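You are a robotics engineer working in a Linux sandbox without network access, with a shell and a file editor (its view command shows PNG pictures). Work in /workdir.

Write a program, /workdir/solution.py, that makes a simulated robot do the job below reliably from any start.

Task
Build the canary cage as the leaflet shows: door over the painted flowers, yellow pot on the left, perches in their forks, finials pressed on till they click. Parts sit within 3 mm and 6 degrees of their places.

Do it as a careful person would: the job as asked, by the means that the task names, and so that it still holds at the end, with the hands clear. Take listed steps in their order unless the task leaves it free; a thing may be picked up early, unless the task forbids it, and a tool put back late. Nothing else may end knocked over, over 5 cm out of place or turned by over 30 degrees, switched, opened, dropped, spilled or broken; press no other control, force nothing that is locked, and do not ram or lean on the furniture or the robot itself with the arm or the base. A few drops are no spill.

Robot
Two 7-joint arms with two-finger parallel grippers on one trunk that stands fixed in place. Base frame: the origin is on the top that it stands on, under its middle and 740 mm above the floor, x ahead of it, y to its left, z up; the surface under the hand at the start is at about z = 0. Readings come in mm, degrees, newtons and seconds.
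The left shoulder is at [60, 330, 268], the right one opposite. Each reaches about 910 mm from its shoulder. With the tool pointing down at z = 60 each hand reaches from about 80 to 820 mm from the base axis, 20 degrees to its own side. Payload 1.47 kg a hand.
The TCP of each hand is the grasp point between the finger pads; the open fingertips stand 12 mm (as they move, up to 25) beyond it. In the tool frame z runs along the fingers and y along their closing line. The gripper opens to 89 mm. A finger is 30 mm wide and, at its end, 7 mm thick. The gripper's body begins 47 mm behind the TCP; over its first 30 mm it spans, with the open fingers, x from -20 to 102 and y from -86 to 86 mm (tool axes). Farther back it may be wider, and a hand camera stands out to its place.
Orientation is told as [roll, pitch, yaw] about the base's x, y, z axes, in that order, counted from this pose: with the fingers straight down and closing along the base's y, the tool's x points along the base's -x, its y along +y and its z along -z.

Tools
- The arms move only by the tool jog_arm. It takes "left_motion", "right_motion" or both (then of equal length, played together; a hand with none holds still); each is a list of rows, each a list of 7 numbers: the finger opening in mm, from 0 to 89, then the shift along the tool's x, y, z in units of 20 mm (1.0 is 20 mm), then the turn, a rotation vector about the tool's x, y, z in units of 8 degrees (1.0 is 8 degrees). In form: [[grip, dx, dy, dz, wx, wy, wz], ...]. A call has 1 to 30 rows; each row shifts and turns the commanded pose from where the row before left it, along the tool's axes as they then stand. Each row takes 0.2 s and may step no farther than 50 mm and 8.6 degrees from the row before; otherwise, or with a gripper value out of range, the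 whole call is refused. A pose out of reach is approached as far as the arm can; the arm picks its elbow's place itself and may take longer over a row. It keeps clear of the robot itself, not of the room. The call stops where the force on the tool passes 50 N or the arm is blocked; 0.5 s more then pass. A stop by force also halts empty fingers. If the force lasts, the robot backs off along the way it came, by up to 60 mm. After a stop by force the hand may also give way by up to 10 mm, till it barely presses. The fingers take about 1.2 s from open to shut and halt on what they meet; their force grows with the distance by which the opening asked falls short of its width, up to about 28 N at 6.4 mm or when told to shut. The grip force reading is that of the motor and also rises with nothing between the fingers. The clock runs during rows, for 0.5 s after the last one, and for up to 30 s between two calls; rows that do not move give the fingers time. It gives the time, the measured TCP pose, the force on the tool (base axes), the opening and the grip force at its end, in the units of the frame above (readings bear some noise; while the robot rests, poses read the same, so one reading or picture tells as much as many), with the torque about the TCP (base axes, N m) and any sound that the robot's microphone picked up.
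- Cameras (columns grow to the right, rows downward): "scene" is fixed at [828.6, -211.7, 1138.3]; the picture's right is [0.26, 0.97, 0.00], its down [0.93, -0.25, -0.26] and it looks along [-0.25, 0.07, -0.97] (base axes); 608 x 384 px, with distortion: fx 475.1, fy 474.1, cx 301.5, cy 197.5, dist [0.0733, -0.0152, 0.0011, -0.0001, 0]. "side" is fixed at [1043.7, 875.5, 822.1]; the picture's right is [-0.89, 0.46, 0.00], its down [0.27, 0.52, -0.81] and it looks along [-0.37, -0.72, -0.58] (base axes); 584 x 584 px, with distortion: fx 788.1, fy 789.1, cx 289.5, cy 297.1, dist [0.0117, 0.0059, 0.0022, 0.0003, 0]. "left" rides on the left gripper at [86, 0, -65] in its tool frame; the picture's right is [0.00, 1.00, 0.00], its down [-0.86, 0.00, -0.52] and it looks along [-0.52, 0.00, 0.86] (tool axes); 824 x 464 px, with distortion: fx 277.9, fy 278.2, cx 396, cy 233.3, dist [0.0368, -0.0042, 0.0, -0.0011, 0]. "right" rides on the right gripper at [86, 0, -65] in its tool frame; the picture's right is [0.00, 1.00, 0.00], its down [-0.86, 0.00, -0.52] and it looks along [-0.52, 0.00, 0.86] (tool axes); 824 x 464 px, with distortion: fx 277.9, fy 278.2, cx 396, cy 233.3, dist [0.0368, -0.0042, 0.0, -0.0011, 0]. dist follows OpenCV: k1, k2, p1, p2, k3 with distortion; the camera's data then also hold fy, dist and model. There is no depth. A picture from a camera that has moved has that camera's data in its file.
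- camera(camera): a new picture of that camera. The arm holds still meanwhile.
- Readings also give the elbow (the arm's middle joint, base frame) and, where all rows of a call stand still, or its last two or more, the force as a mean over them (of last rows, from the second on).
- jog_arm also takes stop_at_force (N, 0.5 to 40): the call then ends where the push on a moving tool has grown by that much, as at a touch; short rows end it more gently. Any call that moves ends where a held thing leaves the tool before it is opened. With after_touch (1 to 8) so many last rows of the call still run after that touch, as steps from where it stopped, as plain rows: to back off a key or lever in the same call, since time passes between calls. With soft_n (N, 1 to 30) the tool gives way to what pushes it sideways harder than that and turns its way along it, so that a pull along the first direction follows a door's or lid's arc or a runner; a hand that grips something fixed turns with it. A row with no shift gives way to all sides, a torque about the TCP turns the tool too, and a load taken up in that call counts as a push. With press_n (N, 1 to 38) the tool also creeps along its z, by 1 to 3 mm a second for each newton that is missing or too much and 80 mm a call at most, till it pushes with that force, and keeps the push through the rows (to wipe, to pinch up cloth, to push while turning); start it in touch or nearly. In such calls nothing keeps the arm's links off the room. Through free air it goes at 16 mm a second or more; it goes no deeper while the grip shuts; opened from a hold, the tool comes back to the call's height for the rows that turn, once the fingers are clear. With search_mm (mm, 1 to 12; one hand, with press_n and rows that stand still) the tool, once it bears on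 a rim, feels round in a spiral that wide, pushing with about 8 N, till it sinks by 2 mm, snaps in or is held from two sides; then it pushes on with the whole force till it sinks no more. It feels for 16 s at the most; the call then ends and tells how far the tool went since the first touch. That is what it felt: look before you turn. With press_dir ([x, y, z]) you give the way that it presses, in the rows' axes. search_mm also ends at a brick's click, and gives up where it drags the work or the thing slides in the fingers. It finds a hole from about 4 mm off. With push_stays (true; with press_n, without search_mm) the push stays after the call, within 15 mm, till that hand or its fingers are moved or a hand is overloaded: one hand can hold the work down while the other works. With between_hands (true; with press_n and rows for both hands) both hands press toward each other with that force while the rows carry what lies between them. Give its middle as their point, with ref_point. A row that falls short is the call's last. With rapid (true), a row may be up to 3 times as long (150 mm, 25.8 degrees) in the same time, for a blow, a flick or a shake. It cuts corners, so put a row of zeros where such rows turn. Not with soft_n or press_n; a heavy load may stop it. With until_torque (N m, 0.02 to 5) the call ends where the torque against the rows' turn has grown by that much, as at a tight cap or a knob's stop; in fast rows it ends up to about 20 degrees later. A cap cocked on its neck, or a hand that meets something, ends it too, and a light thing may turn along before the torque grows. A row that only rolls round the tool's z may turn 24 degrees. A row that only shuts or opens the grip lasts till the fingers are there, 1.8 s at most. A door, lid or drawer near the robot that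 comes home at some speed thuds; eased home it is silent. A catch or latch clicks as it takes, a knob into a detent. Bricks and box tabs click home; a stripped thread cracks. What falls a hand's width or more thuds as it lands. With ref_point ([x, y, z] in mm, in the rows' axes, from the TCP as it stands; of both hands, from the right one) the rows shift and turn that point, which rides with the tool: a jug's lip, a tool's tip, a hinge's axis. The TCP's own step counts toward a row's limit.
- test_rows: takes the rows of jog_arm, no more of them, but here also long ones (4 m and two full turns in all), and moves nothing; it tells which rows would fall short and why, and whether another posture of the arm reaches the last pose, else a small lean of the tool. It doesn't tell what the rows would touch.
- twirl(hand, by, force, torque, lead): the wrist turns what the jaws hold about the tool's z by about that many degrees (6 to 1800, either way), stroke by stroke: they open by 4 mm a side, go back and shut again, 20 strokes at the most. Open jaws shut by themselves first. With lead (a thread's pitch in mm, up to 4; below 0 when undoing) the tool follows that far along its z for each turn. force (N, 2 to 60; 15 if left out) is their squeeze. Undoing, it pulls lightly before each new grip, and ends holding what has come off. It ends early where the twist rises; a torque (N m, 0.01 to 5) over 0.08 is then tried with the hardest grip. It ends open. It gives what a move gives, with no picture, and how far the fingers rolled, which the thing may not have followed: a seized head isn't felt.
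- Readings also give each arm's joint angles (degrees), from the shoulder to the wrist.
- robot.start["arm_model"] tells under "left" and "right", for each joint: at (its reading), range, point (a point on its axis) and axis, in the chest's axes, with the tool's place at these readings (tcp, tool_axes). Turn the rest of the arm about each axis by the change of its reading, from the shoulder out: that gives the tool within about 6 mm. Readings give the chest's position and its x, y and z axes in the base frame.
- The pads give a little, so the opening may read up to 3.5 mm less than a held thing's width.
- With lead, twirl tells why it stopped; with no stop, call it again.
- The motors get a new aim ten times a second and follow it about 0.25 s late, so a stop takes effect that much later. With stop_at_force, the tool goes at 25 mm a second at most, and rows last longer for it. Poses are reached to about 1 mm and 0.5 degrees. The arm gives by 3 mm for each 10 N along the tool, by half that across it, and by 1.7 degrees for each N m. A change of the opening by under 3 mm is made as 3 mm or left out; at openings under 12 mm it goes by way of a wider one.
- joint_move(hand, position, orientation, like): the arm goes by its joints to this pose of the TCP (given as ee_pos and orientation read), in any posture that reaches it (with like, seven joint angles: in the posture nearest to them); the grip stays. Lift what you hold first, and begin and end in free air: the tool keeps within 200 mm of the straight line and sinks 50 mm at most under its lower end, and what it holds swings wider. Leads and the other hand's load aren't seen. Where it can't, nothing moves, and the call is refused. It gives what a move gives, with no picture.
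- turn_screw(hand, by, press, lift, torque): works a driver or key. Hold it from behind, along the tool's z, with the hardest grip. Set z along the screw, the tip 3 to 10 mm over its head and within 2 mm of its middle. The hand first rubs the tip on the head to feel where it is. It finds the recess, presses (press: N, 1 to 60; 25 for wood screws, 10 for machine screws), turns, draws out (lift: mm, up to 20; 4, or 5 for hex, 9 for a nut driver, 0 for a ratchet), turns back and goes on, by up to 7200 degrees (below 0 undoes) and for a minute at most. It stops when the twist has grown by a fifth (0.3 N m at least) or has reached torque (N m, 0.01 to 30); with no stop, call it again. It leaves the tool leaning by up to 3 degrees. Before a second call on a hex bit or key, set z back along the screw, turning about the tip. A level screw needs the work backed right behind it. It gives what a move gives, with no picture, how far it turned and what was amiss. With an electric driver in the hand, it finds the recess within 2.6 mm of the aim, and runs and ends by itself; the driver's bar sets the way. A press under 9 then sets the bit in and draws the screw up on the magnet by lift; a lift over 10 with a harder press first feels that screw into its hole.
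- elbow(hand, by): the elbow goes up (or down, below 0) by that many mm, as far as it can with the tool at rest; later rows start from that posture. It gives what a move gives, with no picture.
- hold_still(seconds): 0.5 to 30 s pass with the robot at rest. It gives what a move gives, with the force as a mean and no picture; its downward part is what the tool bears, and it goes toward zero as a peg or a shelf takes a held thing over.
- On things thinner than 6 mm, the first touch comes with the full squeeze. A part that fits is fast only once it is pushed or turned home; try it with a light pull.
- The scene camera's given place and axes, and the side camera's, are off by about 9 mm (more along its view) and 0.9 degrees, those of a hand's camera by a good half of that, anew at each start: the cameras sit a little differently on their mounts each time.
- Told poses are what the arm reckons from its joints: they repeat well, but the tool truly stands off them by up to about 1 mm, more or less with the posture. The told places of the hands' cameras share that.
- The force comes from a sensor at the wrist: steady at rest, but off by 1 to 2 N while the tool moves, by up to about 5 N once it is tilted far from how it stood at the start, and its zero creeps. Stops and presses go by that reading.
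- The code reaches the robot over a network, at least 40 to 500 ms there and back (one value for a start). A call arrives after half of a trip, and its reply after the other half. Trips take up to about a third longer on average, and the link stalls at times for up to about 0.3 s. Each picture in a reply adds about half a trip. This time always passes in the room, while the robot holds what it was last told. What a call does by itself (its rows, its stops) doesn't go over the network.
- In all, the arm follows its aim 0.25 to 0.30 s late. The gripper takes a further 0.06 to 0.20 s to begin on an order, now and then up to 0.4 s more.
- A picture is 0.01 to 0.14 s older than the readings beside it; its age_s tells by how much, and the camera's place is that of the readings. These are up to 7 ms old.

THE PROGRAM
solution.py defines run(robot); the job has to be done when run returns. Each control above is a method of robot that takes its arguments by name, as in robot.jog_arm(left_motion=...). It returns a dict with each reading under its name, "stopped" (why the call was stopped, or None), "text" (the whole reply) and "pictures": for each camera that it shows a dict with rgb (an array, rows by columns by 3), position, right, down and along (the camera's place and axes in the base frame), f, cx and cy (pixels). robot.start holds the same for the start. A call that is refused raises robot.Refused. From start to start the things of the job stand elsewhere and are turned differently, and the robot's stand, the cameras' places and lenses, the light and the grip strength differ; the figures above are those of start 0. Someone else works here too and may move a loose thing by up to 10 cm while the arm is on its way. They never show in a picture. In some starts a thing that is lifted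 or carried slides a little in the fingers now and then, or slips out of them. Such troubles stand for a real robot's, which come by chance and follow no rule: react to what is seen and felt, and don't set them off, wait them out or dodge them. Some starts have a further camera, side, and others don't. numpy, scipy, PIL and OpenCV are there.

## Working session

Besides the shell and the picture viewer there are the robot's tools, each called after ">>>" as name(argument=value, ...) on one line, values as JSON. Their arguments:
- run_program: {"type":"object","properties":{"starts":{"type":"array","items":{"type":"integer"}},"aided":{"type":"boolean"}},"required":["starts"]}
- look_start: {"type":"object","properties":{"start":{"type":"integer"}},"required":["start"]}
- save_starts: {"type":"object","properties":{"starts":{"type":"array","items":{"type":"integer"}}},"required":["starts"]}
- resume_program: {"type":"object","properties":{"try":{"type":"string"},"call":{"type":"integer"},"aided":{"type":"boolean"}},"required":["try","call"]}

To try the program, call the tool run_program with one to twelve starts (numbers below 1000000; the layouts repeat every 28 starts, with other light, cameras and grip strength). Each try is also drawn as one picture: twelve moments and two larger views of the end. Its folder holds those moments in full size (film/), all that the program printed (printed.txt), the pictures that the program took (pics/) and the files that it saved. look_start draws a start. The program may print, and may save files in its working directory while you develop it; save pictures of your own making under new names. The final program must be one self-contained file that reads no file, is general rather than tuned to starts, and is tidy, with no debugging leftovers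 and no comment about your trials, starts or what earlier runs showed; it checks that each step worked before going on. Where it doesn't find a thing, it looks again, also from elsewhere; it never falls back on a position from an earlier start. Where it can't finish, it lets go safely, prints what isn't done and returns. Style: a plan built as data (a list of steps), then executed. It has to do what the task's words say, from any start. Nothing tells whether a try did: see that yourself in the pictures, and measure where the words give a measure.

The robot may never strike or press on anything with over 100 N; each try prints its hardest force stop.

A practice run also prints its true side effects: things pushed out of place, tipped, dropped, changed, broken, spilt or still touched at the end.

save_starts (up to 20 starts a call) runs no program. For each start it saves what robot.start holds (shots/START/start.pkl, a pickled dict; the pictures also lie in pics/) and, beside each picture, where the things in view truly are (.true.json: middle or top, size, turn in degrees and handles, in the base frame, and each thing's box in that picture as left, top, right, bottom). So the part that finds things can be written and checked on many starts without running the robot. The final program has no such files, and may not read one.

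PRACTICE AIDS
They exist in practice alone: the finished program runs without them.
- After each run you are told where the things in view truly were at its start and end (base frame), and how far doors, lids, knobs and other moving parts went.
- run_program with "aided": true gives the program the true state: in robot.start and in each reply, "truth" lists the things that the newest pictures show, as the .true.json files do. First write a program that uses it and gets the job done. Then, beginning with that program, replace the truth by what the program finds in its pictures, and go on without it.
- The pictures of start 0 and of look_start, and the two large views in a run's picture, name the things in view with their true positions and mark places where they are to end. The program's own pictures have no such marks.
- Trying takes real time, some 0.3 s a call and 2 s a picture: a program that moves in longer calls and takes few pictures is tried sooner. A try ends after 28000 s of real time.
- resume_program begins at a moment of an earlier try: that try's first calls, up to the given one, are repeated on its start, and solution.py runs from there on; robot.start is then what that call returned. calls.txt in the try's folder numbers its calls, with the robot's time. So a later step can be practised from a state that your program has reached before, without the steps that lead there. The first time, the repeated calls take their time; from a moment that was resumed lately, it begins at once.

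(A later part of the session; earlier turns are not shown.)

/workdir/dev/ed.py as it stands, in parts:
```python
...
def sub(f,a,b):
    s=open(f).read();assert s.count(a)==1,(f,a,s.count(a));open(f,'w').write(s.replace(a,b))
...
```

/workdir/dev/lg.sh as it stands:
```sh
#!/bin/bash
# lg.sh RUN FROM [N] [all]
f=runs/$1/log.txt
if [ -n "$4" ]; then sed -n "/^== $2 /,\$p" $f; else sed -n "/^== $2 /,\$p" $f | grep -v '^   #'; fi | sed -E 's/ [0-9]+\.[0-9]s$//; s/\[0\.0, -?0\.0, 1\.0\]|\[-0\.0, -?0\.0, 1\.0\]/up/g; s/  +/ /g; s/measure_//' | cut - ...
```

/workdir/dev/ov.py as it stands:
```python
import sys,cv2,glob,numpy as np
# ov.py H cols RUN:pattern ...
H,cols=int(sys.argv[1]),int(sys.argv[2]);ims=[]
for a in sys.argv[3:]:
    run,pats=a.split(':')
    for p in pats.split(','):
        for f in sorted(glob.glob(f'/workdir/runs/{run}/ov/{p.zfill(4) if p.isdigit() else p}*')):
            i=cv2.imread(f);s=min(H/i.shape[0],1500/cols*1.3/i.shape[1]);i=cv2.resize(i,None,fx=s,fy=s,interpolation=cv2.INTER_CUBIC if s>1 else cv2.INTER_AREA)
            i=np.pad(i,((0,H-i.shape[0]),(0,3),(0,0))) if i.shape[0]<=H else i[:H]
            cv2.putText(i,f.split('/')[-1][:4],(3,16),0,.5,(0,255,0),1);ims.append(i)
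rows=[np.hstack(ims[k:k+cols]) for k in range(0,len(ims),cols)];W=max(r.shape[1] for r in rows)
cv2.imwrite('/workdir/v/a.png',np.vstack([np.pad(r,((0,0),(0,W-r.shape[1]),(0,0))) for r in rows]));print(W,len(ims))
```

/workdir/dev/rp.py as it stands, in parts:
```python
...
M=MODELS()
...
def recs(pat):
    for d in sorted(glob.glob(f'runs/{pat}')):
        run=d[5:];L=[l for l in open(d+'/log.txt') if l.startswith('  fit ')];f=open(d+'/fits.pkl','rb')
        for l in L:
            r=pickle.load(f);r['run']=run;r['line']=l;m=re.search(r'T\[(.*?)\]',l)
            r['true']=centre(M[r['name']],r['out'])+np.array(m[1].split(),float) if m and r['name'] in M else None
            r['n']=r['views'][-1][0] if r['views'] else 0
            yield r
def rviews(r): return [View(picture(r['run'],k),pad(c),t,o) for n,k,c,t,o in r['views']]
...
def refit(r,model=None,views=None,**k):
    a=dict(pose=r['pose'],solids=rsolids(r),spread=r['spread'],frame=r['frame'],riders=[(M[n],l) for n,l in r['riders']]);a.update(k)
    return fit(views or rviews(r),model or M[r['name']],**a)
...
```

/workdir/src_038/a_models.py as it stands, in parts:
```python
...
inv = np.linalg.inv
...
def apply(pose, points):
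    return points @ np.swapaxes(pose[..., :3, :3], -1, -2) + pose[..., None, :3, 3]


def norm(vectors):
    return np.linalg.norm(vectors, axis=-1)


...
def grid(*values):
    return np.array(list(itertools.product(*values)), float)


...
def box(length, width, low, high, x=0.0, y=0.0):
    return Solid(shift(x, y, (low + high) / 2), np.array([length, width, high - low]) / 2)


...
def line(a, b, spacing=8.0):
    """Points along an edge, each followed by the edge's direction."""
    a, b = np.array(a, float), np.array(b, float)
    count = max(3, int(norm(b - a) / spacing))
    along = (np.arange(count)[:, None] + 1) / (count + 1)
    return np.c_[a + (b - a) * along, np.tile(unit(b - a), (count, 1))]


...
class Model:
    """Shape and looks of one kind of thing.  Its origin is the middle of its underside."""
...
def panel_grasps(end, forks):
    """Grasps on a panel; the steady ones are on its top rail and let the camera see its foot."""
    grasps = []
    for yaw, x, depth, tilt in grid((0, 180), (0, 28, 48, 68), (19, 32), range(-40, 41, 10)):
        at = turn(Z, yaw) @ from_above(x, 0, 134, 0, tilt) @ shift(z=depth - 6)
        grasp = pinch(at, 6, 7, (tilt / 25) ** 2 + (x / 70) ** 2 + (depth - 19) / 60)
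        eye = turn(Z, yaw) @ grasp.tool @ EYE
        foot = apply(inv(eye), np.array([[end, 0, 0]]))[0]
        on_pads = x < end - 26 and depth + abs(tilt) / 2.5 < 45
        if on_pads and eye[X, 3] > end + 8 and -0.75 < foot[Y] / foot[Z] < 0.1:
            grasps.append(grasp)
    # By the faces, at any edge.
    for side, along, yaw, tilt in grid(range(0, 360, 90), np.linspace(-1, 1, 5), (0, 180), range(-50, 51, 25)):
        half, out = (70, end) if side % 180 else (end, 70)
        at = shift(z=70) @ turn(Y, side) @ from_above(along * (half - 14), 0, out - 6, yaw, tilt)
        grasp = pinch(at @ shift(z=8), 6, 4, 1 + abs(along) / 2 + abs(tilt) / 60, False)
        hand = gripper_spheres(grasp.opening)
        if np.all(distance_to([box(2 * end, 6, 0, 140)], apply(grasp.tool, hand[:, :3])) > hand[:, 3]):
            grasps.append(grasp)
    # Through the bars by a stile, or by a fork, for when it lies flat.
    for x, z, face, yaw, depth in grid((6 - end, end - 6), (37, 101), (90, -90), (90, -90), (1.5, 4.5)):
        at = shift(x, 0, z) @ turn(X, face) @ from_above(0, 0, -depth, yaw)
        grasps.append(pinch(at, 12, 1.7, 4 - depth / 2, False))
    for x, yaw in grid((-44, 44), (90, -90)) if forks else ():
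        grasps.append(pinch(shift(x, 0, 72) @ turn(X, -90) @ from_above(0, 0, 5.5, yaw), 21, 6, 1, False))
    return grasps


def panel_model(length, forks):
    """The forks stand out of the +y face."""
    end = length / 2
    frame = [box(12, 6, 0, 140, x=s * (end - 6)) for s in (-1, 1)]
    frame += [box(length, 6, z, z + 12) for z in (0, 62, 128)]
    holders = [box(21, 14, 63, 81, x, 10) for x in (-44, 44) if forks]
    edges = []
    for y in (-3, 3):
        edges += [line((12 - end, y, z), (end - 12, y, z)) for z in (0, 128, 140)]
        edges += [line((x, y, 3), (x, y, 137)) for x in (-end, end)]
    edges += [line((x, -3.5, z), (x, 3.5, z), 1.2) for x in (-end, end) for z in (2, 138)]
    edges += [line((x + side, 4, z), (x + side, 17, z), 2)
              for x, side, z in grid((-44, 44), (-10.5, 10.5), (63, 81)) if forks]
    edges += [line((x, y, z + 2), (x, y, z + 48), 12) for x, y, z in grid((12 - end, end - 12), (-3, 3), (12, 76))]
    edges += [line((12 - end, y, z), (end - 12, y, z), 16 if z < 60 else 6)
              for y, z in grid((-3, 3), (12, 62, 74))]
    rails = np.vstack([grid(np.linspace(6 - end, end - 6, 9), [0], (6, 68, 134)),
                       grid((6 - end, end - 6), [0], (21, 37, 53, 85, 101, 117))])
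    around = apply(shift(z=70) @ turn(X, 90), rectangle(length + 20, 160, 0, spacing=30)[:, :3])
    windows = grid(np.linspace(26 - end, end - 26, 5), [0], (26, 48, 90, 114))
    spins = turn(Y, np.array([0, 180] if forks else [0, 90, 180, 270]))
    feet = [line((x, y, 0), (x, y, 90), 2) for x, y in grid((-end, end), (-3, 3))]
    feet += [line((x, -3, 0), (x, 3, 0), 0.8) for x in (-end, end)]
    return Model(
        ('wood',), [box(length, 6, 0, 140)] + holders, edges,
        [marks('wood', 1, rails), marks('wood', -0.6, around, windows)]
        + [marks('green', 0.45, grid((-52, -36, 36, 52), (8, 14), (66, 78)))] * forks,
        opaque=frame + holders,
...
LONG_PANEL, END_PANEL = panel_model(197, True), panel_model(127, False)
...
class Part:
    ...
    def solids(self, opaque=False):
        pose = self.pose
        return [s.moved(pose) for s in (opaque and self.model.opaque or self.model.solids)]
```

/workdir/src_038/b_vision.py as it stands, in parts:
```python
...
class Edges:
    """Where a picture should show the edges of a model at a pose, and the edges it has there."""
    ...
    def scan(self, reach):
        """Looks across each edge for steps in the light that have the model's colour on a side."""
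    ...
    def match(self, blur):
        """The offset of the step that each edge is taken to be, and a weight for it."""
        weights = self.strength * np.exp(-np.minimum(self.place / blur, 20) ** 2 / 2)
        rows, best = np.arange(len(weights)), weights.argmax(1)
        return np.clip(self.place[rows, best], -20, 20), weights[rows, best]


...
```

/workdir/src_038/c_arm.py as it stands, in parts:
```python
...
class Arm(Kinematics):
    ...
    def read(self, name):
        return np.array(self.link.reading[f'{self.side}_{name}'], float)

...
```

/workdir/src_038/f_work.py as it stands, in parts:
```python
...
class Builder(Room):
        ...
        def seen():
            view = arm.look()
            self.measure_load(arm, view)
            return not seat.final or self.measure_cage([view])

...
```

```bash
cd /workdir && W=170 dev/lg.sh 038_start109 17 400 | tail -n +71 | grep -v "^ [<>] aim" | cut -c1-165 | head -150; python dev/ov.py 400 3 038_start109:0585,0590,0598,0602,0605,0609
```

```text
 fit look_across<aim base pics[768] sup 0.46 n357 d[-1.4 2.7 -0.7 0.2 0.2 -0.1] -> (551.4 -189.3 -0.7|-156.8|up) 0.4s 
 fit look_across<g back panel pics[768] sup 0.43 n255 d[-1.2 0.7 -1. 0.1 -0.8 0.1] -> (494.5 -138.8 233.4|-156.9|[0.01, -0.0, 1.0]) 0.1s 
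 fit look_across<g back panel pics[768] sup 0.43 n255 d[-1.2 0.8 -1. 0.1 -0.8 0.1] -> (494.5 -138.8 233.4|-156.9|[0.01, -0.0, 1.0]) 0.1s 
 fit look_across<g back panel pics[768] sup 0.43 n255 d[-1.2 0.8 -1.1 0.1 -0.8 0.1] -> (494.5 -138.8 233.4|-156.9|[0.01, -0.0, 1.0]) 0.1s 
 fit look_across<aim base pics[771] sup 0.44 n367 d[-1.5 1.5 -0.8 -0.1 0.3 -0.3] -> (551.2 -190.5 -0.8|-156.9|[0.01, 0.0, 1.0]) 0.4s 
 fit look_across<g back panel pics[771] sup 0.43 n239 d[-2.3 0.2 -1.4 0.2 -0.5 -0.3] -> (494.4 -138.4 233.5|-156.8|[0.01, -0.0, 1.0]) 0.1s 
 fit look_across<g back panel pics[771] sup 0.44 n240 d[-2.4 0.1 -1.4 0.1 -0.5 -0.3] -> (494.5 -138.4 233.5|-156.7|[0.01, -0.0, 1.0]) 0.1s 
 fit look_across<g back panel pics[771] sup 0.43 n239 d[-2.5 0.1 -1.5 0.1 -0.5 -0.3] -> (494.4 -138.4 233.5|-156.7|[0.01, -0.0, 1.0]) 0.1s 
 fit look_across<aim base pics[775] sup 0.50 n340 d[-1.6 2.2 -0.2 -0. 0.2 -0.3] -> (551.2 -189.8 -0.2|-156.9|up) 0.3s 
 fit look_across<g back panel pics[775] sup 0.44 n255 d[-1.9 1.1 -0.7 0.2 -1.1 -0. ] -> (493.4 -139.0 233.7|-156.9|[0.02, 0.0, 1.0]) 0.1s 
 fit look_across<g back panel pics[775] sup 0.44 n257 d[-1.8 1. -0.7 0.2 -1.1 -0. ] -> (493.5 -139.0 233.7|-156.9|[0.02, 0.0, 1.0]) 0.1s 
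 fit look_across<g back panel pics[775] sup 0.44 n256 d[-2. 1.1 -0.9 0.3 -1.1 -0. ] -> (493.4 -139.0 233.8|-156.9|[0.02, -0.0, 1.0]) 0.1s 
 !! Trouble it is not to be seen how the door panel sits in the fingers
 > recover
 > put
 fit load1<seen foot pics[783] sup 0.36 n28 d[ 0.4 -0.3 -0. 1.3 0. -0. ] -> (586.7 105.9 79.2|94.2|[-0.04, 0.01, 1.0]) 0.1s 
 > look_across
 fit look_across<g back panel pics[787] sup 0.46 n231 d[-2.8 1.5 1. -0.4 -0.4 -0.1] -> (580.7 109.5 78.3|94.3|[-0.01, 0.0, 1.0]) 0.2s 
 fit look_across<g back panel pics[787] sup 0.46 n229 d[-2.8 1.5 1. -0.5 -0.4 -0.1] -> (580.7 109.5 78.3|94.3|[-0.01, 0.0, 1.0]) 0.1s 
 fit look_across<g back panel pics[787] sup 0.45 n229 d[-2.7 1.5 0.9 -0.5 -0.4 -0.1] -> (580.6 109.5 78.4|94.3|[-0.01, 0.0, 1.0]) 0.1s 
 fit load1<seen foot pics[792] sup 0.42 n28 d[ 2. -0.5 0. 0.1 0.2 -0. ] -> (583.6 104.9 49.2|94.2|[-0.02, 0.0, 1.0]) 0.1s 
 > lower
 fit load1<lower foot pics[808] sup 0.42 n21 d[ 1.2 -0.2 -0. 0.5 0.1 -0. ] -> (581.9 108.5 13.0|93.7|[-0.02, 0.0, 1.0]) 0.1s 
 < lower True
 > locate
 recognise back panel pics[817, 821, 825] r60 0.69/0.52/656(578.8 110.2 13.4|94.0|up) 0.69/0.52/658(578.8 110.1 13.5|94.0|up) 0.62/0.52/655(578.8 110.2 13.4|94.0|up)
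 LEG door panel right final c3.4 at[-28. 0. 145.6] z[0.0, 0.0, -1.0] (578.8 110.2 13.4|94.0|up)>(525.1 -127.6 34.8|-156.6|up)
 > take
 fit look_again<seize back panel pics[832] sup 0.57 n186 d[ 3.3 -3. 0.3 0.4 -0.8 -0.1] -> (583.0 107.7 13.8|94.0|[-0.01, -0.01, 1.0]) 0.1s 
 fit look_again<seize back panel pics[837] sup 0.51 n183 d[ 0.4 1.7 0.2 0.3 -0.3 0. ] -> (583.8 109.8 14.0|94.0|[-0.02, -0.01, 1.0]) 0.1s 
 > put
 !! Slipped it slipped out of the right hand
 > recover
 !! NoWay the right arm does not reach that far
 > locate
 recognise back panel pics[848, 852, 856, 861, 866] r140 0.90/0.48/1393(543.1 71.9 35.6|94.9|[1.0, 0.09, 0.01]) 0.86/0.49/1300(683.0 84.5 37.2|-85.1|[-1.0, -0.09, -0
 recognise back panel pics[870, 873, 877] r15 0.92/0.42/782(543.8 71.6 37.8|95.0|[1.0, 0.09, -0.02]) 0.86/0.41/753(684.1 83.7 35.9|-85.1|[-1.0, -0.09, 0.0]) 0.86/0.4
 LEG door panel left relay c7.7 at[44. 30.4 72. ] z[0.0, -1.0, -0.0] (543.8 71.6 37.8|95.0|[1.0, 0.09, -0.02])>(393.8 91.3 344.2|30.0|[0.27, -0.89, 0.37])
 LEG door panel right final c7.7 at[-28. 0. 145.6] z[0.0, 0.0, -1.0] (393.8 91.3 344.2|30.0|[0.27, -0.89, 0.37])>(525.1 -127.6 34.8|-156.6|up)
 > take
 fit look_again<seize back panel pics[881] sup 0.42 n239 d[ 2.2 1. 0.5 0.1 -0.8 -0.2] -> (546.1 72.8 37.3|94.8|[1.0, 0.08, -0.01]) 0.1s 
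 !! Trouble the door panel is not where it was
 > recover
 > locate
 recognise back panel pics[884, 888, 892] r60 0.99/0.45/797(543.2 71.7 36.4|95.0|[1.0, 0.09, -0.0]) 0.99/0.45/799(543.2 71.6 36.4|95.0|[1.0, 0.09, -0.0]) 0.91/0.45/8
 LEG door panel left relay c7.7 at[44. 30.4 72. ] z[0.0, -1.0, -0.0] (543.2 71.7 36.4|95.0|[1.0, 0.09, -0.0])>(393.8 91.3 344.2|30.0|[0.27, -0.89, 0.37])
 LEG door panel right final c7.7 at[-28. 0. 145.6] z[0.0, 0.0, -1.0] (393.8 91.3 344.2|30.0|[0.27, -0.89, 0.37])>(525.1 -127.6 34.8|-156.6|up)
 > take
 fit look_again<seize back panel pics[895] sup 0.42 n242 d[ 2.9 0.8 1. 0.4 0.3 -0.2] -> (546.1 72.7 37.7|94.8|[1.0, 0.08, -0.01]) 0.1s 
 !! Trouble the door panel is not where it was
 > recover
 > locate
 recognise back panel pics[898, 902, 906] r60 0.99/0.45/799(543.3 71.8 36.1|94.9|[1.0, 0.09, 0.0]) 0.99/0.44/799(543.3 71.8 36.1|94.9|[1.0, 0.09, -0.0]) 0.89/0.44/82
 LEG door panel left relay c7.7 at[44. 30.4 72. ] z[0.0, -1.0, -0.0] (543.3 71.8 36.1|94.9|[1.0, 0.09, 0.0])>(393.8 91.3 344.2|30.0|[0.27, -0.89, 0.37])
 LEG door panel right final c7.7 at[-28. 0. 145.6] z[0.0, 0.0, -1.0] (393.8 91.3 344.2|30.0|[0.27, -0.89, 0.37])>(525.1 -127.6 34.8|-156.6|up)
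 > take
 fit look_again<seize back panel pics[909] sup 0.40 n238 d[ 2.9 0.6 0.9 0.5 0.4 -0.2] -> (546.1 72.7 37.4|94.7|[1.0, 0.08, -0.01]) 0.1s 
 !! Trouble the door panel is not where it was
 > recover
 > locate
 recognise back panel pics[912, 916, 920] r60 1.00/0.45/799(543.2 71.6 36.0|95.0|[1.0, 0.09, 0.0]) 0.99/0.45/796(543.1 71.6 36.1|95.0|[1.0, 0.09, 0.0]) 0.92/0.45/811
 LEG door panel left relay c7.7 at[44. 30.4 72. ] z[0.0, -1.0, -0.0] (543.2 71.6 36.0|95.0|[1.0, 0.09, 0.0])>(393.8 91.3 344.2|30.0|[0.27, -0.89, 0.37])
 LEG door panel right final c7.7 at[-28. 0. 145.6] z[0.0, 0.0, -1.0] (393.8 91.3 344.2|30.0|[0.27, -0.89, 0.37])>(525.1 -127.6 34.8|-156.6|up)
 > take
 fit look_again<seize back panel pics[923] sup 0.42 n240 d[ 2.6 1. 0.3 0.2 0.3 -0.2] -> (545.7 73.0 36.7|94.7|[1.0, 0.08, -0.0]) 0.1s 
 !! Trouble the door panel is not where it was
 > recover
 > locate
 recognise back panel pics[926, 930, 934] r60 1.00/0.45/801(543.3 71.8 35.8|94.9|[1.0, 0.09, 0.0]) 0.99/0.45/801(543.3 71.7 35.9|94.9|[1.0, 0.09, 0.0]) 0.90/0.44/811
 LEG door panel left relay c7.7 at[44. 30.4 72. ] z[0.0, -1.0, -0.0] (543.3 71.8 35.8|94.9|[1.0, 0.09, 0.0])>(393.8 91.3 344.2|30.0|[0.27, -0.89, 0.37])
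 LEG door panel right final c7.7 at[-28. 0. 145.6] z[0.0, 0.0, -1.0] (393.8 91.3 344.2|30.0|[0.27, -0.89, 0.37])>(525.1 -127.6 34.8|-156.6|up)
 > take
 fit look_again<seize back panel pics[937] sup 0.42 n241 d[ 0.3 0.6 0.2 0.1 -0.3 -0. ] -> (543.7 72.5 35.7|94.9|[1.0, 0.09, 0.01]) 0.1s 
 fit look_again<seize back panel pics[941] sup 0.40 n225 d[ 1.5 0.3 -0.5 -0.4 -0. -0. ] -> (545.2 72.8 35.2|94.9|[1.0, 0.08, 0.01]) 0.1s 
 !! Trouble the door panel is not where it was
 > recover
 > locate
 recognise back panel pics[945, 949, 953] r60 1.00/0.46/800(543.6 71.8 35.8|95.0|[1.0, 0.09, 0.0]) 0.99/0.45/801(543.5 71.8 35.9|95.0|[1.0, 0.09, 0.0]) 0.91/0.45/812
 LEG door panel left relay c7.7 at[44. 30.4 72. ] z[0.0, -1.0, -0.0] (543.6 71.8 35.8|95.0|[1.0, 0.09, 0.0])>(393.8 91.3 344.2|30.0|[0.27, -0.89, 0.37])
 LEG door panel right final c7.7 at[-28. 0. 145.6] z[0.0, 0.0, -1.0] (393.8 91.3 344.2|30.0|[0.27, -0.89, 0.37])>(525.1 -127.6 34.8|-156.6|up)
 > take
 fit look_again<seize back panel pics[956] sup 0.43 n238 d[ 2.7 0.6 1.1 0.6 0.5 -0.4] -> (546.2 73.0 37.4|94.6|[1.0, 0.08, -0.0]) 0.1s 
 fit look_again<seize back panel pics[960] sup 0.38 n227 d[ 1.3 1.2 1.1 0.3 -0.4 -0.3] -> (547.4 74.6 38.1|94.2|[1.0, 0.07, 0.0]) 0.1s 
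 !! Trouble the door panel is not where it was
 > recover
 > locate
 recognise back panel pics[964, 968, 972] r60 0.99/0.45/807(543.3 71.8 35.8|95.0|[1.0, 0.09, 0.0]) 0.99/0.45/806(543.3 71.8 36.0|95.0|[1.0, 0.09, 0.0]) 0.90/0.43/821
 LEG door panel left relay c7.7 at[44. 30.4 72. ] z[0.0, -1.0, -0.0] (543.3 71.8 35.8|95.0|[1.0, 0.09, 0.0])>(393.8 91.3 344.2|30.0|[0.27, -0.89, 0.37])
 LEG door panel right final c7.7 at[-28. 0. 145.6] z[0.0, 0.0, -1.0] (393.8 91.3 344.2|30.0|[0.27, -0.89, 0.37])>(525.1 -127.6 34.8|-156.6|up)
 > take
 fit look_again<seize back panel pics[975] sup 0.43 n237 d[ 2.7 0.4 1.1 0.6 0.4 -0.3] -> (545.9 72.7 37.4|94.6|[1.0, 0.08, -0.0]) 0.1s 
 fit look_again<seize back panel pics[979] sup 0.42 n226 d[ 0.2 -0.2 0. 0.3 -0.2 -0.4] -> (546.1 73.0 37.1|94.2|[1.0, 0.07, 0.0]) 0.1s 
 !! Trouble the door panel is not where it was
 > recover
== 99 stand down call 0 real 0
1583 10
```

View /workdir/v/a.png

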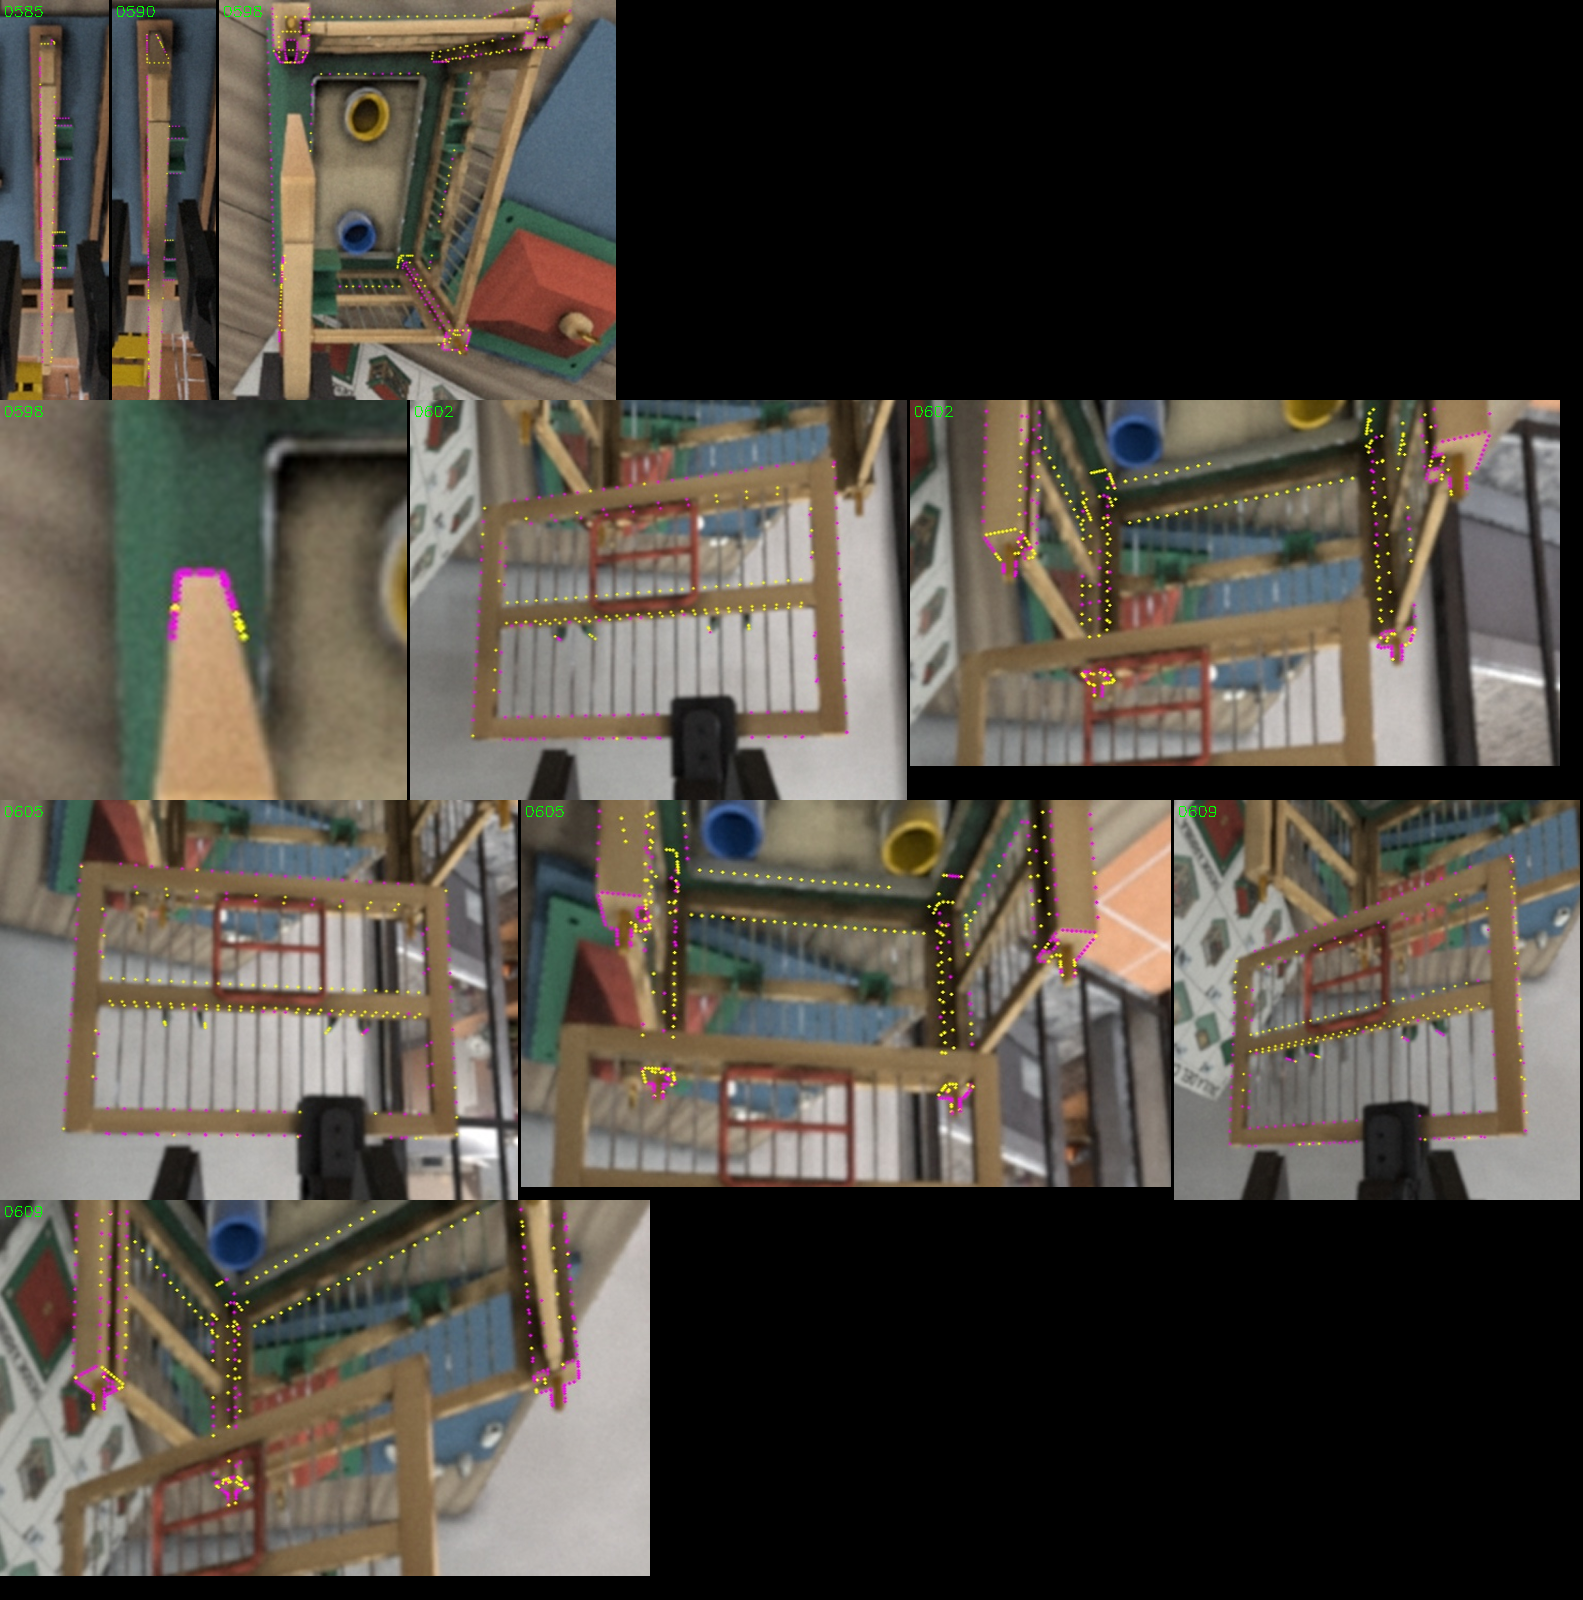

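```bash
cd /workdir && cat > dev/t71.py <<'E'
exec(open('/workdir/dev/rp.py').read())
M['door panel']=LONG_PANEL
zs=np.arange(-6,6.1,.5)
out={}
for r in recs(sys.argv[1]):
    if r['who']!='look_across' or r['name'] not in('back panel','end') or r['sup']<.38: continue
    key=(r['run'],r['n'])
    if key in out: continue
    v=rviews(r)[0];m=M[r['name']];end=m.solids[0].half[0];pose=r['out']
    eye=apply(inv(pose),v.eye[None])[0];y=3*np.sign(eye[1])
    res=[]
    for z0,yy in((0,y),(12,y),(62,y),(74,y),(128,y),(140,y)):
        s=[]
        for dz in zs:
            mm=Model(('wood',),[box(1,1,-500,-499)],[line((14-end,yy,z0+dz),(end-14,yy,z0+dz),3)],tint=0)
            E=Edges(v,mm,pose,[]).scan(3);o,w=E.match(.6);s.append(w.mean() if len(w) else 0)
        s=np.array(s);pk=[i for i in range(1,len(s)-1) if s[i]>=s[i-1] and s[i]>s[i+1] and s[i]>.35]
        res.append('%d:'%z0+','.join('%+.1f(%.1f)'%(zs[i],s[i]) for i in pk))
    out[key]=1
    print(r['run'][9:],r['n'],r['name'][:4],'sup%.2f'%r['sup'],'eye',np.round(eye).astype(int),' '.join(res))
E
python dev/t71.py '038_start*' | head -70
```

```text
101 441 back sup0.53 eye [ 27 253 149] 0:+0.0(1.0) 12:+0.0(0.9),+3.0(0.6) 62:+2.0(0.7) 74:+1.5(0.8),+4.0(0.7) 128:+0.0(0.7) 140:+0.0(0.7)
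101 482 end sup0.53 eye [  18 -253  157] 0:+0.0(0.9) 12:-1.0(0.6),+3.0(0.8) 62:+1.5(0.8) 74:+1.0(0.4),+3.5(0.6) 128:-0.5(0.7) 140:+0.0(0.7)
101 522 end sup0.52 eye [  18 -253  151] 0:-0.5(0.8) 12:+0.0(0.6) 62:+0.0(1.0) 74:+2.0(0.9) 128:-2.0(0.8) 140:-2.0(0.6)
101 563 back sup0.53 eye [-135 -277  176] 0:+0.0(0.9) 12:-0.5(0.7),+3.0(0.8) 62:+2.0(0.8) 74:+1.5(0.6),+4.0(0.7) 128:-0.5(0.7) 140:+0.0(0.5)
104 592 back sup0.65 eye [ -95 -235  150] 0:+0.0(0.8) 12:+0.0(1.0),+3.0(0.8) 62:+2.0(0.9) 74:+2.0(0.8),+4.0(0.8) 128:+0.0(0.8) 140:+0.0(0.7)
104 733 end sup0.60 eye [  39 -253  142] 0:-0.5(0.8) 12:+2.0(0.5) 62:+0.5(0.9) 74:+2.0(0.8) 128:-2.0(0.7) 140:-1.5(0.6)
104 770 end sup0.55 eye [  37 -251  154] 0:-0.5(0.9) 12:-1.5(0.4),+2.0(0.8) 62:-4.0(0.5),+1.0(0.9) 74:+1.0(0.5),+3.0(0.8) 128:-1.0(0.7) 140:-1.0(0.6)
104 809 back sup0.65 eye [ 95 236 150] 0:+0.0(0.9) 12:+0.0(0.8),+3.0(0.8) 62:-3.0(0.5),+2.0(0.7) 74:+2.0(0.7),+4.0(0.8) 128:+0.0(0.8) 140:+0.0(0.7)
108 382 back sup0.60 eye [ 79 242 152] 0:+0.0(0.9) 12:-0.5(0.8),+3.5(0.7) 62:+2.0(0.8) 74:+2.0(0.5),+4.0(0.6) 128:+0.0(0.8) 140:+0.0(0.7)
108 421 end sup0.61 eye [-235 -203  163] 0:+0.0(0.9) 12:-0.5(1.0),+3.5(0.8) 62:-5.5(0.4),+1.0(0.9) 74:+0.5(0.6),+3.0(0.8) 128:-2.0(0.6) 140:-1.5(0.5),+2.0(0.4),+5.0(0.4)
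108 462 end sup0.68 eye [ 135 -221  139] 0:+0.0(0.8) 12:+0.5(0.6),+3.0(0.7) 62:+2.0(0.8) 74:+3.0(0.7) 128:+0.0(0.7) 140:-0.5(0.6)
108 501 back sup0.55 eye [   8 -254  151] 0:+0.0(0.9) 12:-0.5(0.7),+2.5(0.4),+5.0(0.5) 62:+2.0(0.9) 74:+1.5(0.6),+3.5(0.7) 128:+0.0(0.8) 140:+0.0(0.7)
109 410 back sup0.50 eye [ 61 246 156] 0:+0.0(0.7) 12:-0.5(0.6),+3.0(0.7) 62:+2.0(0.8) 74:+2.0(0.4),+3.5(0.5) 128:+0.0(0.7) 140:+0.0(0.7)
109 450 end sup0.51 eye [174 180 155] 0:+0.5(0.8) 12:-0.5(1.0),+4.0(0.7) 62:+2.0(0.9) 74:+1.0(0.5),+4.0(0.5) 128:-0.5(0.6) 140:-0.5(0.6)
109 520 end sup0.52 eye [170 188 156] 0:-3.5(0.9) 12:-3.5(0.9),+0.5(0.8) 62:+0.0(0.9) 74:+0.0(0.7),+2.5(0.4) 128:-1.0(0.7) 140:-1.0(0.5)
109 562 end sup0.59 eye [ 152 -202  155] 0:+0.0(0.9) 12:+0.0(0.8),+3.5(0.6) 62:+1.5(0.8) 74:+2.0(0.5) 128:-0.5(0.8) 140:+0.0(0.6)
109 602 back sup0.43 eye [ -60 -248  154] 0:+0.0(0.8) 12:-0.5(0.5),+3.0(0.6) 62:+2.0(0.8) 74:+3.0(0.6) 128:+0.0(0.7) 140:+0.0(0.7)
109 605 back sup0.41 eye [  26 -250  157] 0:+0.0(0.9) 12:-0.5(0.5),+3.0(0.4) 62:+2.0(0.9) 74:+3.5(0.8) 128:-0.5(0.7) 140:+0.0(0.6)
109 609 back sup0.44 eye [-142 -212  155] 0:+0.0(0.8) 12:-0.5(0.6),+3.5(0.6) 62:+2.0(0.8) 74:+1.5(0.5),+4.0(0.7) 128:+0.0(0.7) 140:+0.0(0.6)
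109 621 back sup0.47 eye [ 15 251 157] 0:+0.0(0.9) 12:-0.5(0.7),+3.0(0.8) 62:+2.0(0.8) 74:+2.0(0.8) 128:+0.0(0.8) 140:-0.5(0.6)
109 663 back sup0.50 eye [ 17 252 153] 0:-4.0(0.4),+0.0(0.9) 12:+0.0(0.7),+3.0(0.8) 62:+2.0(0.8) 74:+2.0(0.8) 128:+0.0(0.8) 140:+0.0(0.7)
109 705 back sup0.44 eye [ 18 251 156] 0:+0.0(0.6) 12:+0.0(0.8),+3.5(0.7) 62:+2.0(0.9) 74:+2.0(0.8) 128:+0.0(0.7) 140:+0.0(0.6)
109 708 back sup0.49 eye [-67 245 150] 0:-2.5(0.5),+0.0(0.9) 12:-0.5(0.6),+2.5(0.8) 62:+2.0(0.9) 74:+2.0(0.7) 128:+0.0(0.8) 140:+0.0(0.6)
109 768 back sup0.43 eye [ -59 -247  154] 0:+0.0(0.8) 12:-0.5(0.6),+3.0(0.6) 62:+2.0(0.9) 74:+3.5(0.7) 128:-0.5(0.8) 140:+0.0(0.7)
109 771 back sup0.43 eye [  28 -251  155] 0:+0.0(0.9) 12:-0.5(0.7),+3.0(0.4) 62:+2.0(0.9) 74:+3.5(0.7) 128:-0.5(0.8) 140:+0.0(0.7)
109 775 back sup0.44 eye [-139 -213  157] 0:+0.0(0.8) 12:-0.5(0.6),+3.5(0.7) 62:+2.0(0.8) 74:+3.5(0.6) 128:+0.0(0.7) 140:+0.0(0.6)
109 787 back sup0.46 eye [ 17 250 158] 0:-5.0(0.4),+0.0(0.9) 12:-0.5(0.8),+3.0(0.8) 62:+2.0(0.8) 74:+2.0(0.7) 128:+0.0(0.8) 140:-0.5(0.6)
110 398 back sup0.53 eye [ 27 267 156] 0:+0.0(0.8) 12:-0.5(0.4),+2.5(0.7) 62:+2.0(0.8) 74:+2.0(0.6),+3.5(0.6) 128:-0.5(0.7) 140:+0.0(0.7)
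110 439 end sup0.63 eye [ -76 -257  152] 0:+0.0(0.9) 12:+0.0(0.9),+3.0(0.7) 62:+2.0(0.9) 74:+1.5(0.7),+3.5(0.6) 128:+0.0(0.7) 140:+0.0(0.6)
110 479 end sup0.58 eye [ -79 -258  152] 0:-3.0(0.5),+0.0(0.7) 12:-0.5(0.9),+3.0(0.8) 62:+2.0(0.9) 74:+1.5(0.8),+3.5(0.7) 128:-2.5(0.4),-0.5(0.6) 140:+0.0(0.7)
110 518 back sup0.48 eye [ -29 -268  152] 0:+0.0(0.8) 12:-0.5(0.6),+3.0(0.7),+5.5(0.4) 62:+1.5(0.8) 74:-2.5(0.4),+1.0(0.5),+3.0(0.8) 128:-0.5(0.8) 140:+0.0(0.6)
84 472 back sup0.55 eye [  25 -256  149] 0:+0.0(0.9) 12:+0.0(0.6),+3.0(0.7) 62:+2.0(0.9) 74:+1.5(0.6),+3.5(0.8) 128:-0.5(0.8) 140:+0.0(0.8)
84 496 back sup0.54 eye [  29 -256  153] 0:+0.0(0.9) 12:+0.0(0.6),+3.0(0.8) 62:+2.0(0.9) 74:+1.5(0.6),+3.5(0.8) 128:+0.0(0.7) 140:+0.0(0.7)
84 535 end sup0.58 eye [-108 -233  149] 0:+0.0(0.9) 12:+0.0(0.9),+3.0(0.9) 62:+2.0(0.9) 74:+1.5(0.8),+4.0(0.6) 128:-0.5(0.6) 140:+0.0(0.7)
84 574 end sup0.54 eye [105 235 150] 0:-2.5(0.5),+0.0(0.9) 12:+0.0(1.0),+3.0(0.9) 62:+2.0(0.9) 74:+2.0(0.6),+4.0(0.6) 128:+0.0(0.6) 140:+0.0(0.6)
84 615 back sup0.56 eye [-22 256 151] 0:+0.0(0.9) 12:-0.5(0.8),+3.0(0.7) 62:+2.0(0.8) 74:-5.5(0.4),+2.0(0.4),+3.5(0.7) 128:+0.0(0.8) 140:+0.5(0.6)
91 368 back sup0.49 eye [  15 -252  141] 0:+0.0(0.9) 12:+2.5(0.7) 62:+1.5(0.9) 74:+0.5(0.6),+2.5(0.7) 128:-0.5(0.7) 140:-0.5(0.8)
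91 409 end sup0.60 eye [ -26 -247  150] 0:+0.0(0.9) 12:+0.0(0.9),+3.0(0.9) 62:+2.0(0.9) 74:+2.0(0.7),+4.0(0.6) 128:+0.0(0.6) 140:+0.0(0.6)
91 452 end sup0.55 eye [ -26 -249  147] 0:+0.0(0.9) 12:-0.5(1.0),+3.0(0.6) 62:+2.0(0.9) 74:+1.5(0.6),+3.5(0.6) 128:+0.0(0.6) 140:+0.0(0.7)
91 492 back sup0.52 eye [-16 252 142] 0:+0.0(0.8) 12:+0.5(0.4),+2.5(0.5) 62:+2.0(0.7) 74:+2.0(0.4),+3.5(0.6) 128:+0.0(0.8) 140:+0.0(0.8)
95 527 back sup0.59 eye [ -94 -245  155] 0:+0.0(0.9) 12:+0.0(1.0),+3.0(0.9) 62:+2.0(0.9) 74:+1.5(0.8),+4.0(0.7) 128:+0.0(0.8) 140:+0.0(0.6),+2.5(0.4)
95 568 end sup0.59 eye [  47 -259  154] 0:-0.5(0.9) 12:+0.0(0.4),+2.0(0.6) 62:+0.5(0.9) 74:+0.5(0.4),+2.0(0.8) 128:-2.0(0.8) 140:-1.5(0.5)
95 606 end sup0.53 eye [ -45 -261  155] 0:-4.5(0.4),-1.0(0.6) 12:-2.5(0.5),+1.0(0.6) 62:-3.5(0.4),+1.0(0.8) 74:+0.0(0.5),+2.0(0.8) 128:-1.5(0.7) 140:-1.0(0.5)
95 646 back sup0.63 eye [ 90 247 155] 0:+0.0(0.9) 12:+0.0(0.8),+3.0(0.8) 62:-3.5(0.4),+2.0(0.7) 74:+2.0(0.7),+4.0(0.7) 128:+0.0(0.8) 140:+0.0(0.7)
97 414 back sup0.49 eye [   6 -254  157] 0:+0.0(0.9) 12:+3.0(0.8) 62:-5.5(0.5),+2.0(0.9) 74:+1.0(0.6),+3.5(0.7) 128:-0.5(0.8) 140:+0.0(0.8)
97 453 end sup0.55 eye [-119 -225  150] 0:+0.0(0.8) 12:+0.0(0.9),+3.5(0.8) 62:+2.0(0.9) 74:+1.5(0.8),+4.0(0.6) 128:+0.0(0.6) 140:+0.0(0.7)
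97 494 end sup0.54 eye [120 225 151] 0:+0.0(0.9) 12:-0.5(1.0),+3.5(0.7) 62:+2.0(0.9) 74:+1.5(0.6),+3.5(0.7) 128:+0.0(0.6) 140:+0.0(0.7)
97 535 back sup0.50 eye [ -7 254 154] 0:+0.0(0.8) 12:+0.0(0.5),+3.0(0.7) 62:+2.0(0.8) 74:+3.5(0.7) 128:+0.0(0.8) 140:+0.0(0.7)
98 429 back sup0.49 eye [ -30 -254  160] 0:+0.0(0.9) 12:-0.5(0.6),+3.0(0.8) 62:+2.0(0.9) 74:+1.0(0.5),+3.5(0.6) 128:+0.0(0.8) 140:+0.0(0.8)
98 468 end sup0.55 eye [-184 -253  176] 0:+0.0(0.8) 12:-1.0(0.6),+3.0(0.9) 62:+1.0(0.9) 74:+0.5(0.6),+3.0(0.5) 128:-1.5(0.5) 140:-1.0(0.6)
98 507 end sup0.59 eye [-153 -206  152] 0:+0.0(0.8) 12:-0.5(0.9),+3.0(0.8) 62:+0.5(0.9) 74:+0.0(0.8),+3.0(0.4) 128:-2.0(0.7) 140:-2.0(0.4)
98 548 back sup0.46 eye [ 25 254 160] 0:+0.0(0.8) 12:+3.0(0.5) 62:+2.0(0.8) 74:+3.5(0.7) 128:-0.5(0.8) 140:+0.0(0.8)
```

```bash
cd /workdir && cat dev/ed.py && python - <<'E'
exec(open('/workdir/dev/ed.py').read())
sub(A,"for z in (0, 62, 128)]","for z in (0, 64, 128)]")
sub(A,"for y, z in grid((-3, 3), (12, 62, 74))]","for y, z in grid((-3, 3), (12, 64, 76))]")
sub(A,"[0], (6, 68, 134)),","[0], (6, 70, 134)),")
sub(A,"(21, 37, 53, 85, 101, 117))])","(22, 38, 54, 86, 102, 118))])")
sub(A,"(26, 48, 90, 114))","(26, 50, 90, 114))")
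sub(A,"(37, 101), (90, -90)","(38, 102), (90, -90)")
E
cat > dev/t72.py <<'E'
exec(open('/workdir/dev/rp.py').read())
M['door panel']=LONG_PANEL
import collections
res=collections.defaultdict(list);seen=set()
for r in recs(sys.argv[1]):
    if r['name'] not in('back panel','end') or not r['views']: continue
    key=(r['run'],r['n'],r['who'])
    if key in seen: continue
    seen.add(key)
    f=refit(r);res[r['who'],r['name']].append((r['sup'],f.support,norm((f.pose-r['out'])[:3,3]),r['run'][9:],r['n']))
for k,v in res.items():
    a=np.array([x[:3] for x in v]);print(k,len(v),'old',np.percentile(a[:,0],[0,10,50,90]),'new',np.percentile(a[:,1],[0,10,50,90]),'moved',np.percentile(a[:,2],[50,90,100]))
    print('   worst',[('%.2f>%.2f'%x[:2],x[3],x[4]) for x in sorted(v,key=lambda x:x[1])[:6]])
E
python dev/t72.py '038_start*'
```

```text
A,B,C,D,E_,F=['/workdir/src/%s.py'%n for n in('a_models','b_vision','c_arm','d_plan','e_look','f_work')]
def sub(f,a,b):
    s=open(f).read();assert s.count(a)==1,(f,a,s.count(a));open(f,'w').write(s.replace(a,b))
def between(f,a,b,new):
    s=open(f).read();assert s.count(a)==1,(f,a,s.count(a));i=s.index(a);j=len(s) if b is None else s.index(b,i);open(f,'w').write(s[:i]+new+s[j:])
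('look_again', 'back panel') 54 old [0.38 0.42 0.59 0.69] new [0.49 0.52 0.59 0.69] moved [0.24 3.09 4.99]
   worst [('0.51>0.49', '109', 837), ('0.48>0.49', '91', 478), ('0.53>0.50', '101', 549), ('0.47>0.52', '91', 354), ('0.38>0.52', '109', 960), ('0.52>0.52', '95', 633)]
('look_across', 'back panel') 31 old [0.41 0.43 0.5  0.6 ] new [0.54 0.56 0.65 0.74] moved [0.21 0.48 0.97]
   worst [('0.44>0.54', '109', 705), ('0.46>0.55', '109', 787), ('0.44>0.55', '109', 775), ('0.47>0.56', '109', 621), ('0.49>0.58', '109', 708), ('0.41>0.58', '109', 605)]
('sits_right', 'back panel') 19 old [0.58 0.63 0.73 0.77] new [0.58 0.63 0.72 0.77] moved [0.05 0.22 0.58]
   worst [('0.58>0.58', '108', 519), ('0.61>0.61', '108', 400), ('0.63>0.64', '84', 633), ('0.69>0.68', '84', 514), ('0.68>0.68', '110', 536), ('0.69>0.68', '109', 428)]
('look_again', 'end') 44 old [0.52 0.59 0.7  0.76] new [0.52 0.59 0.7  0.76] moved [0.03 0.13 0.27]
   worst [('0.52>0.52', '91', 439), ('0.53>0.52', '109', 432), ('0.55>0.56', '109', 437), ('0.58>0.58', '101', 470), ('0.60>0.58', '104', 721), ('0.59>0.59', '108', 408)]
('look_across', 'end') 21 old [0.51 0.52 0.55 0.61] new [0.63 0.65 0.73 0.75] moved [0.4  3.13 5.13]
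   worst [('0.53>0.63', '95', 606), ('0.51>0.64', '109', 450), ('0.55>0.65', '98', 468), ('0.52>0.65', '101', 522), ('0.52>0.66', '109', 520), ('0.59>0.68', '109', 562)]
('sits_right', 'end') 20 old [0.52 0.66 0.77 0.81] new [0.52 0.64 0.77 0.81] moved [0.04 2.19 3.35]
   worst [('0.52>0.52', '108', 439), ('0.62>0.61', '108', 480), ('0.66>0.65', '104', 751), ('0.77>0.66', '95', 624), ('0.77>0.68', '110', 457), ('0.72>0.72', '104', 787)]
('check_racks', 'end') 4 old [0.58 0.59 0.63 0.64] new [0.6  0.61 0.65 0.67] moved [0.74 0.85 0.89]
   worst [('0.58>0.60', '104', 709), ('0.65>0.65', '104', 699), ('0.64>0.66', '104', 651), ('0.62>0.67', '104', 661)]
```

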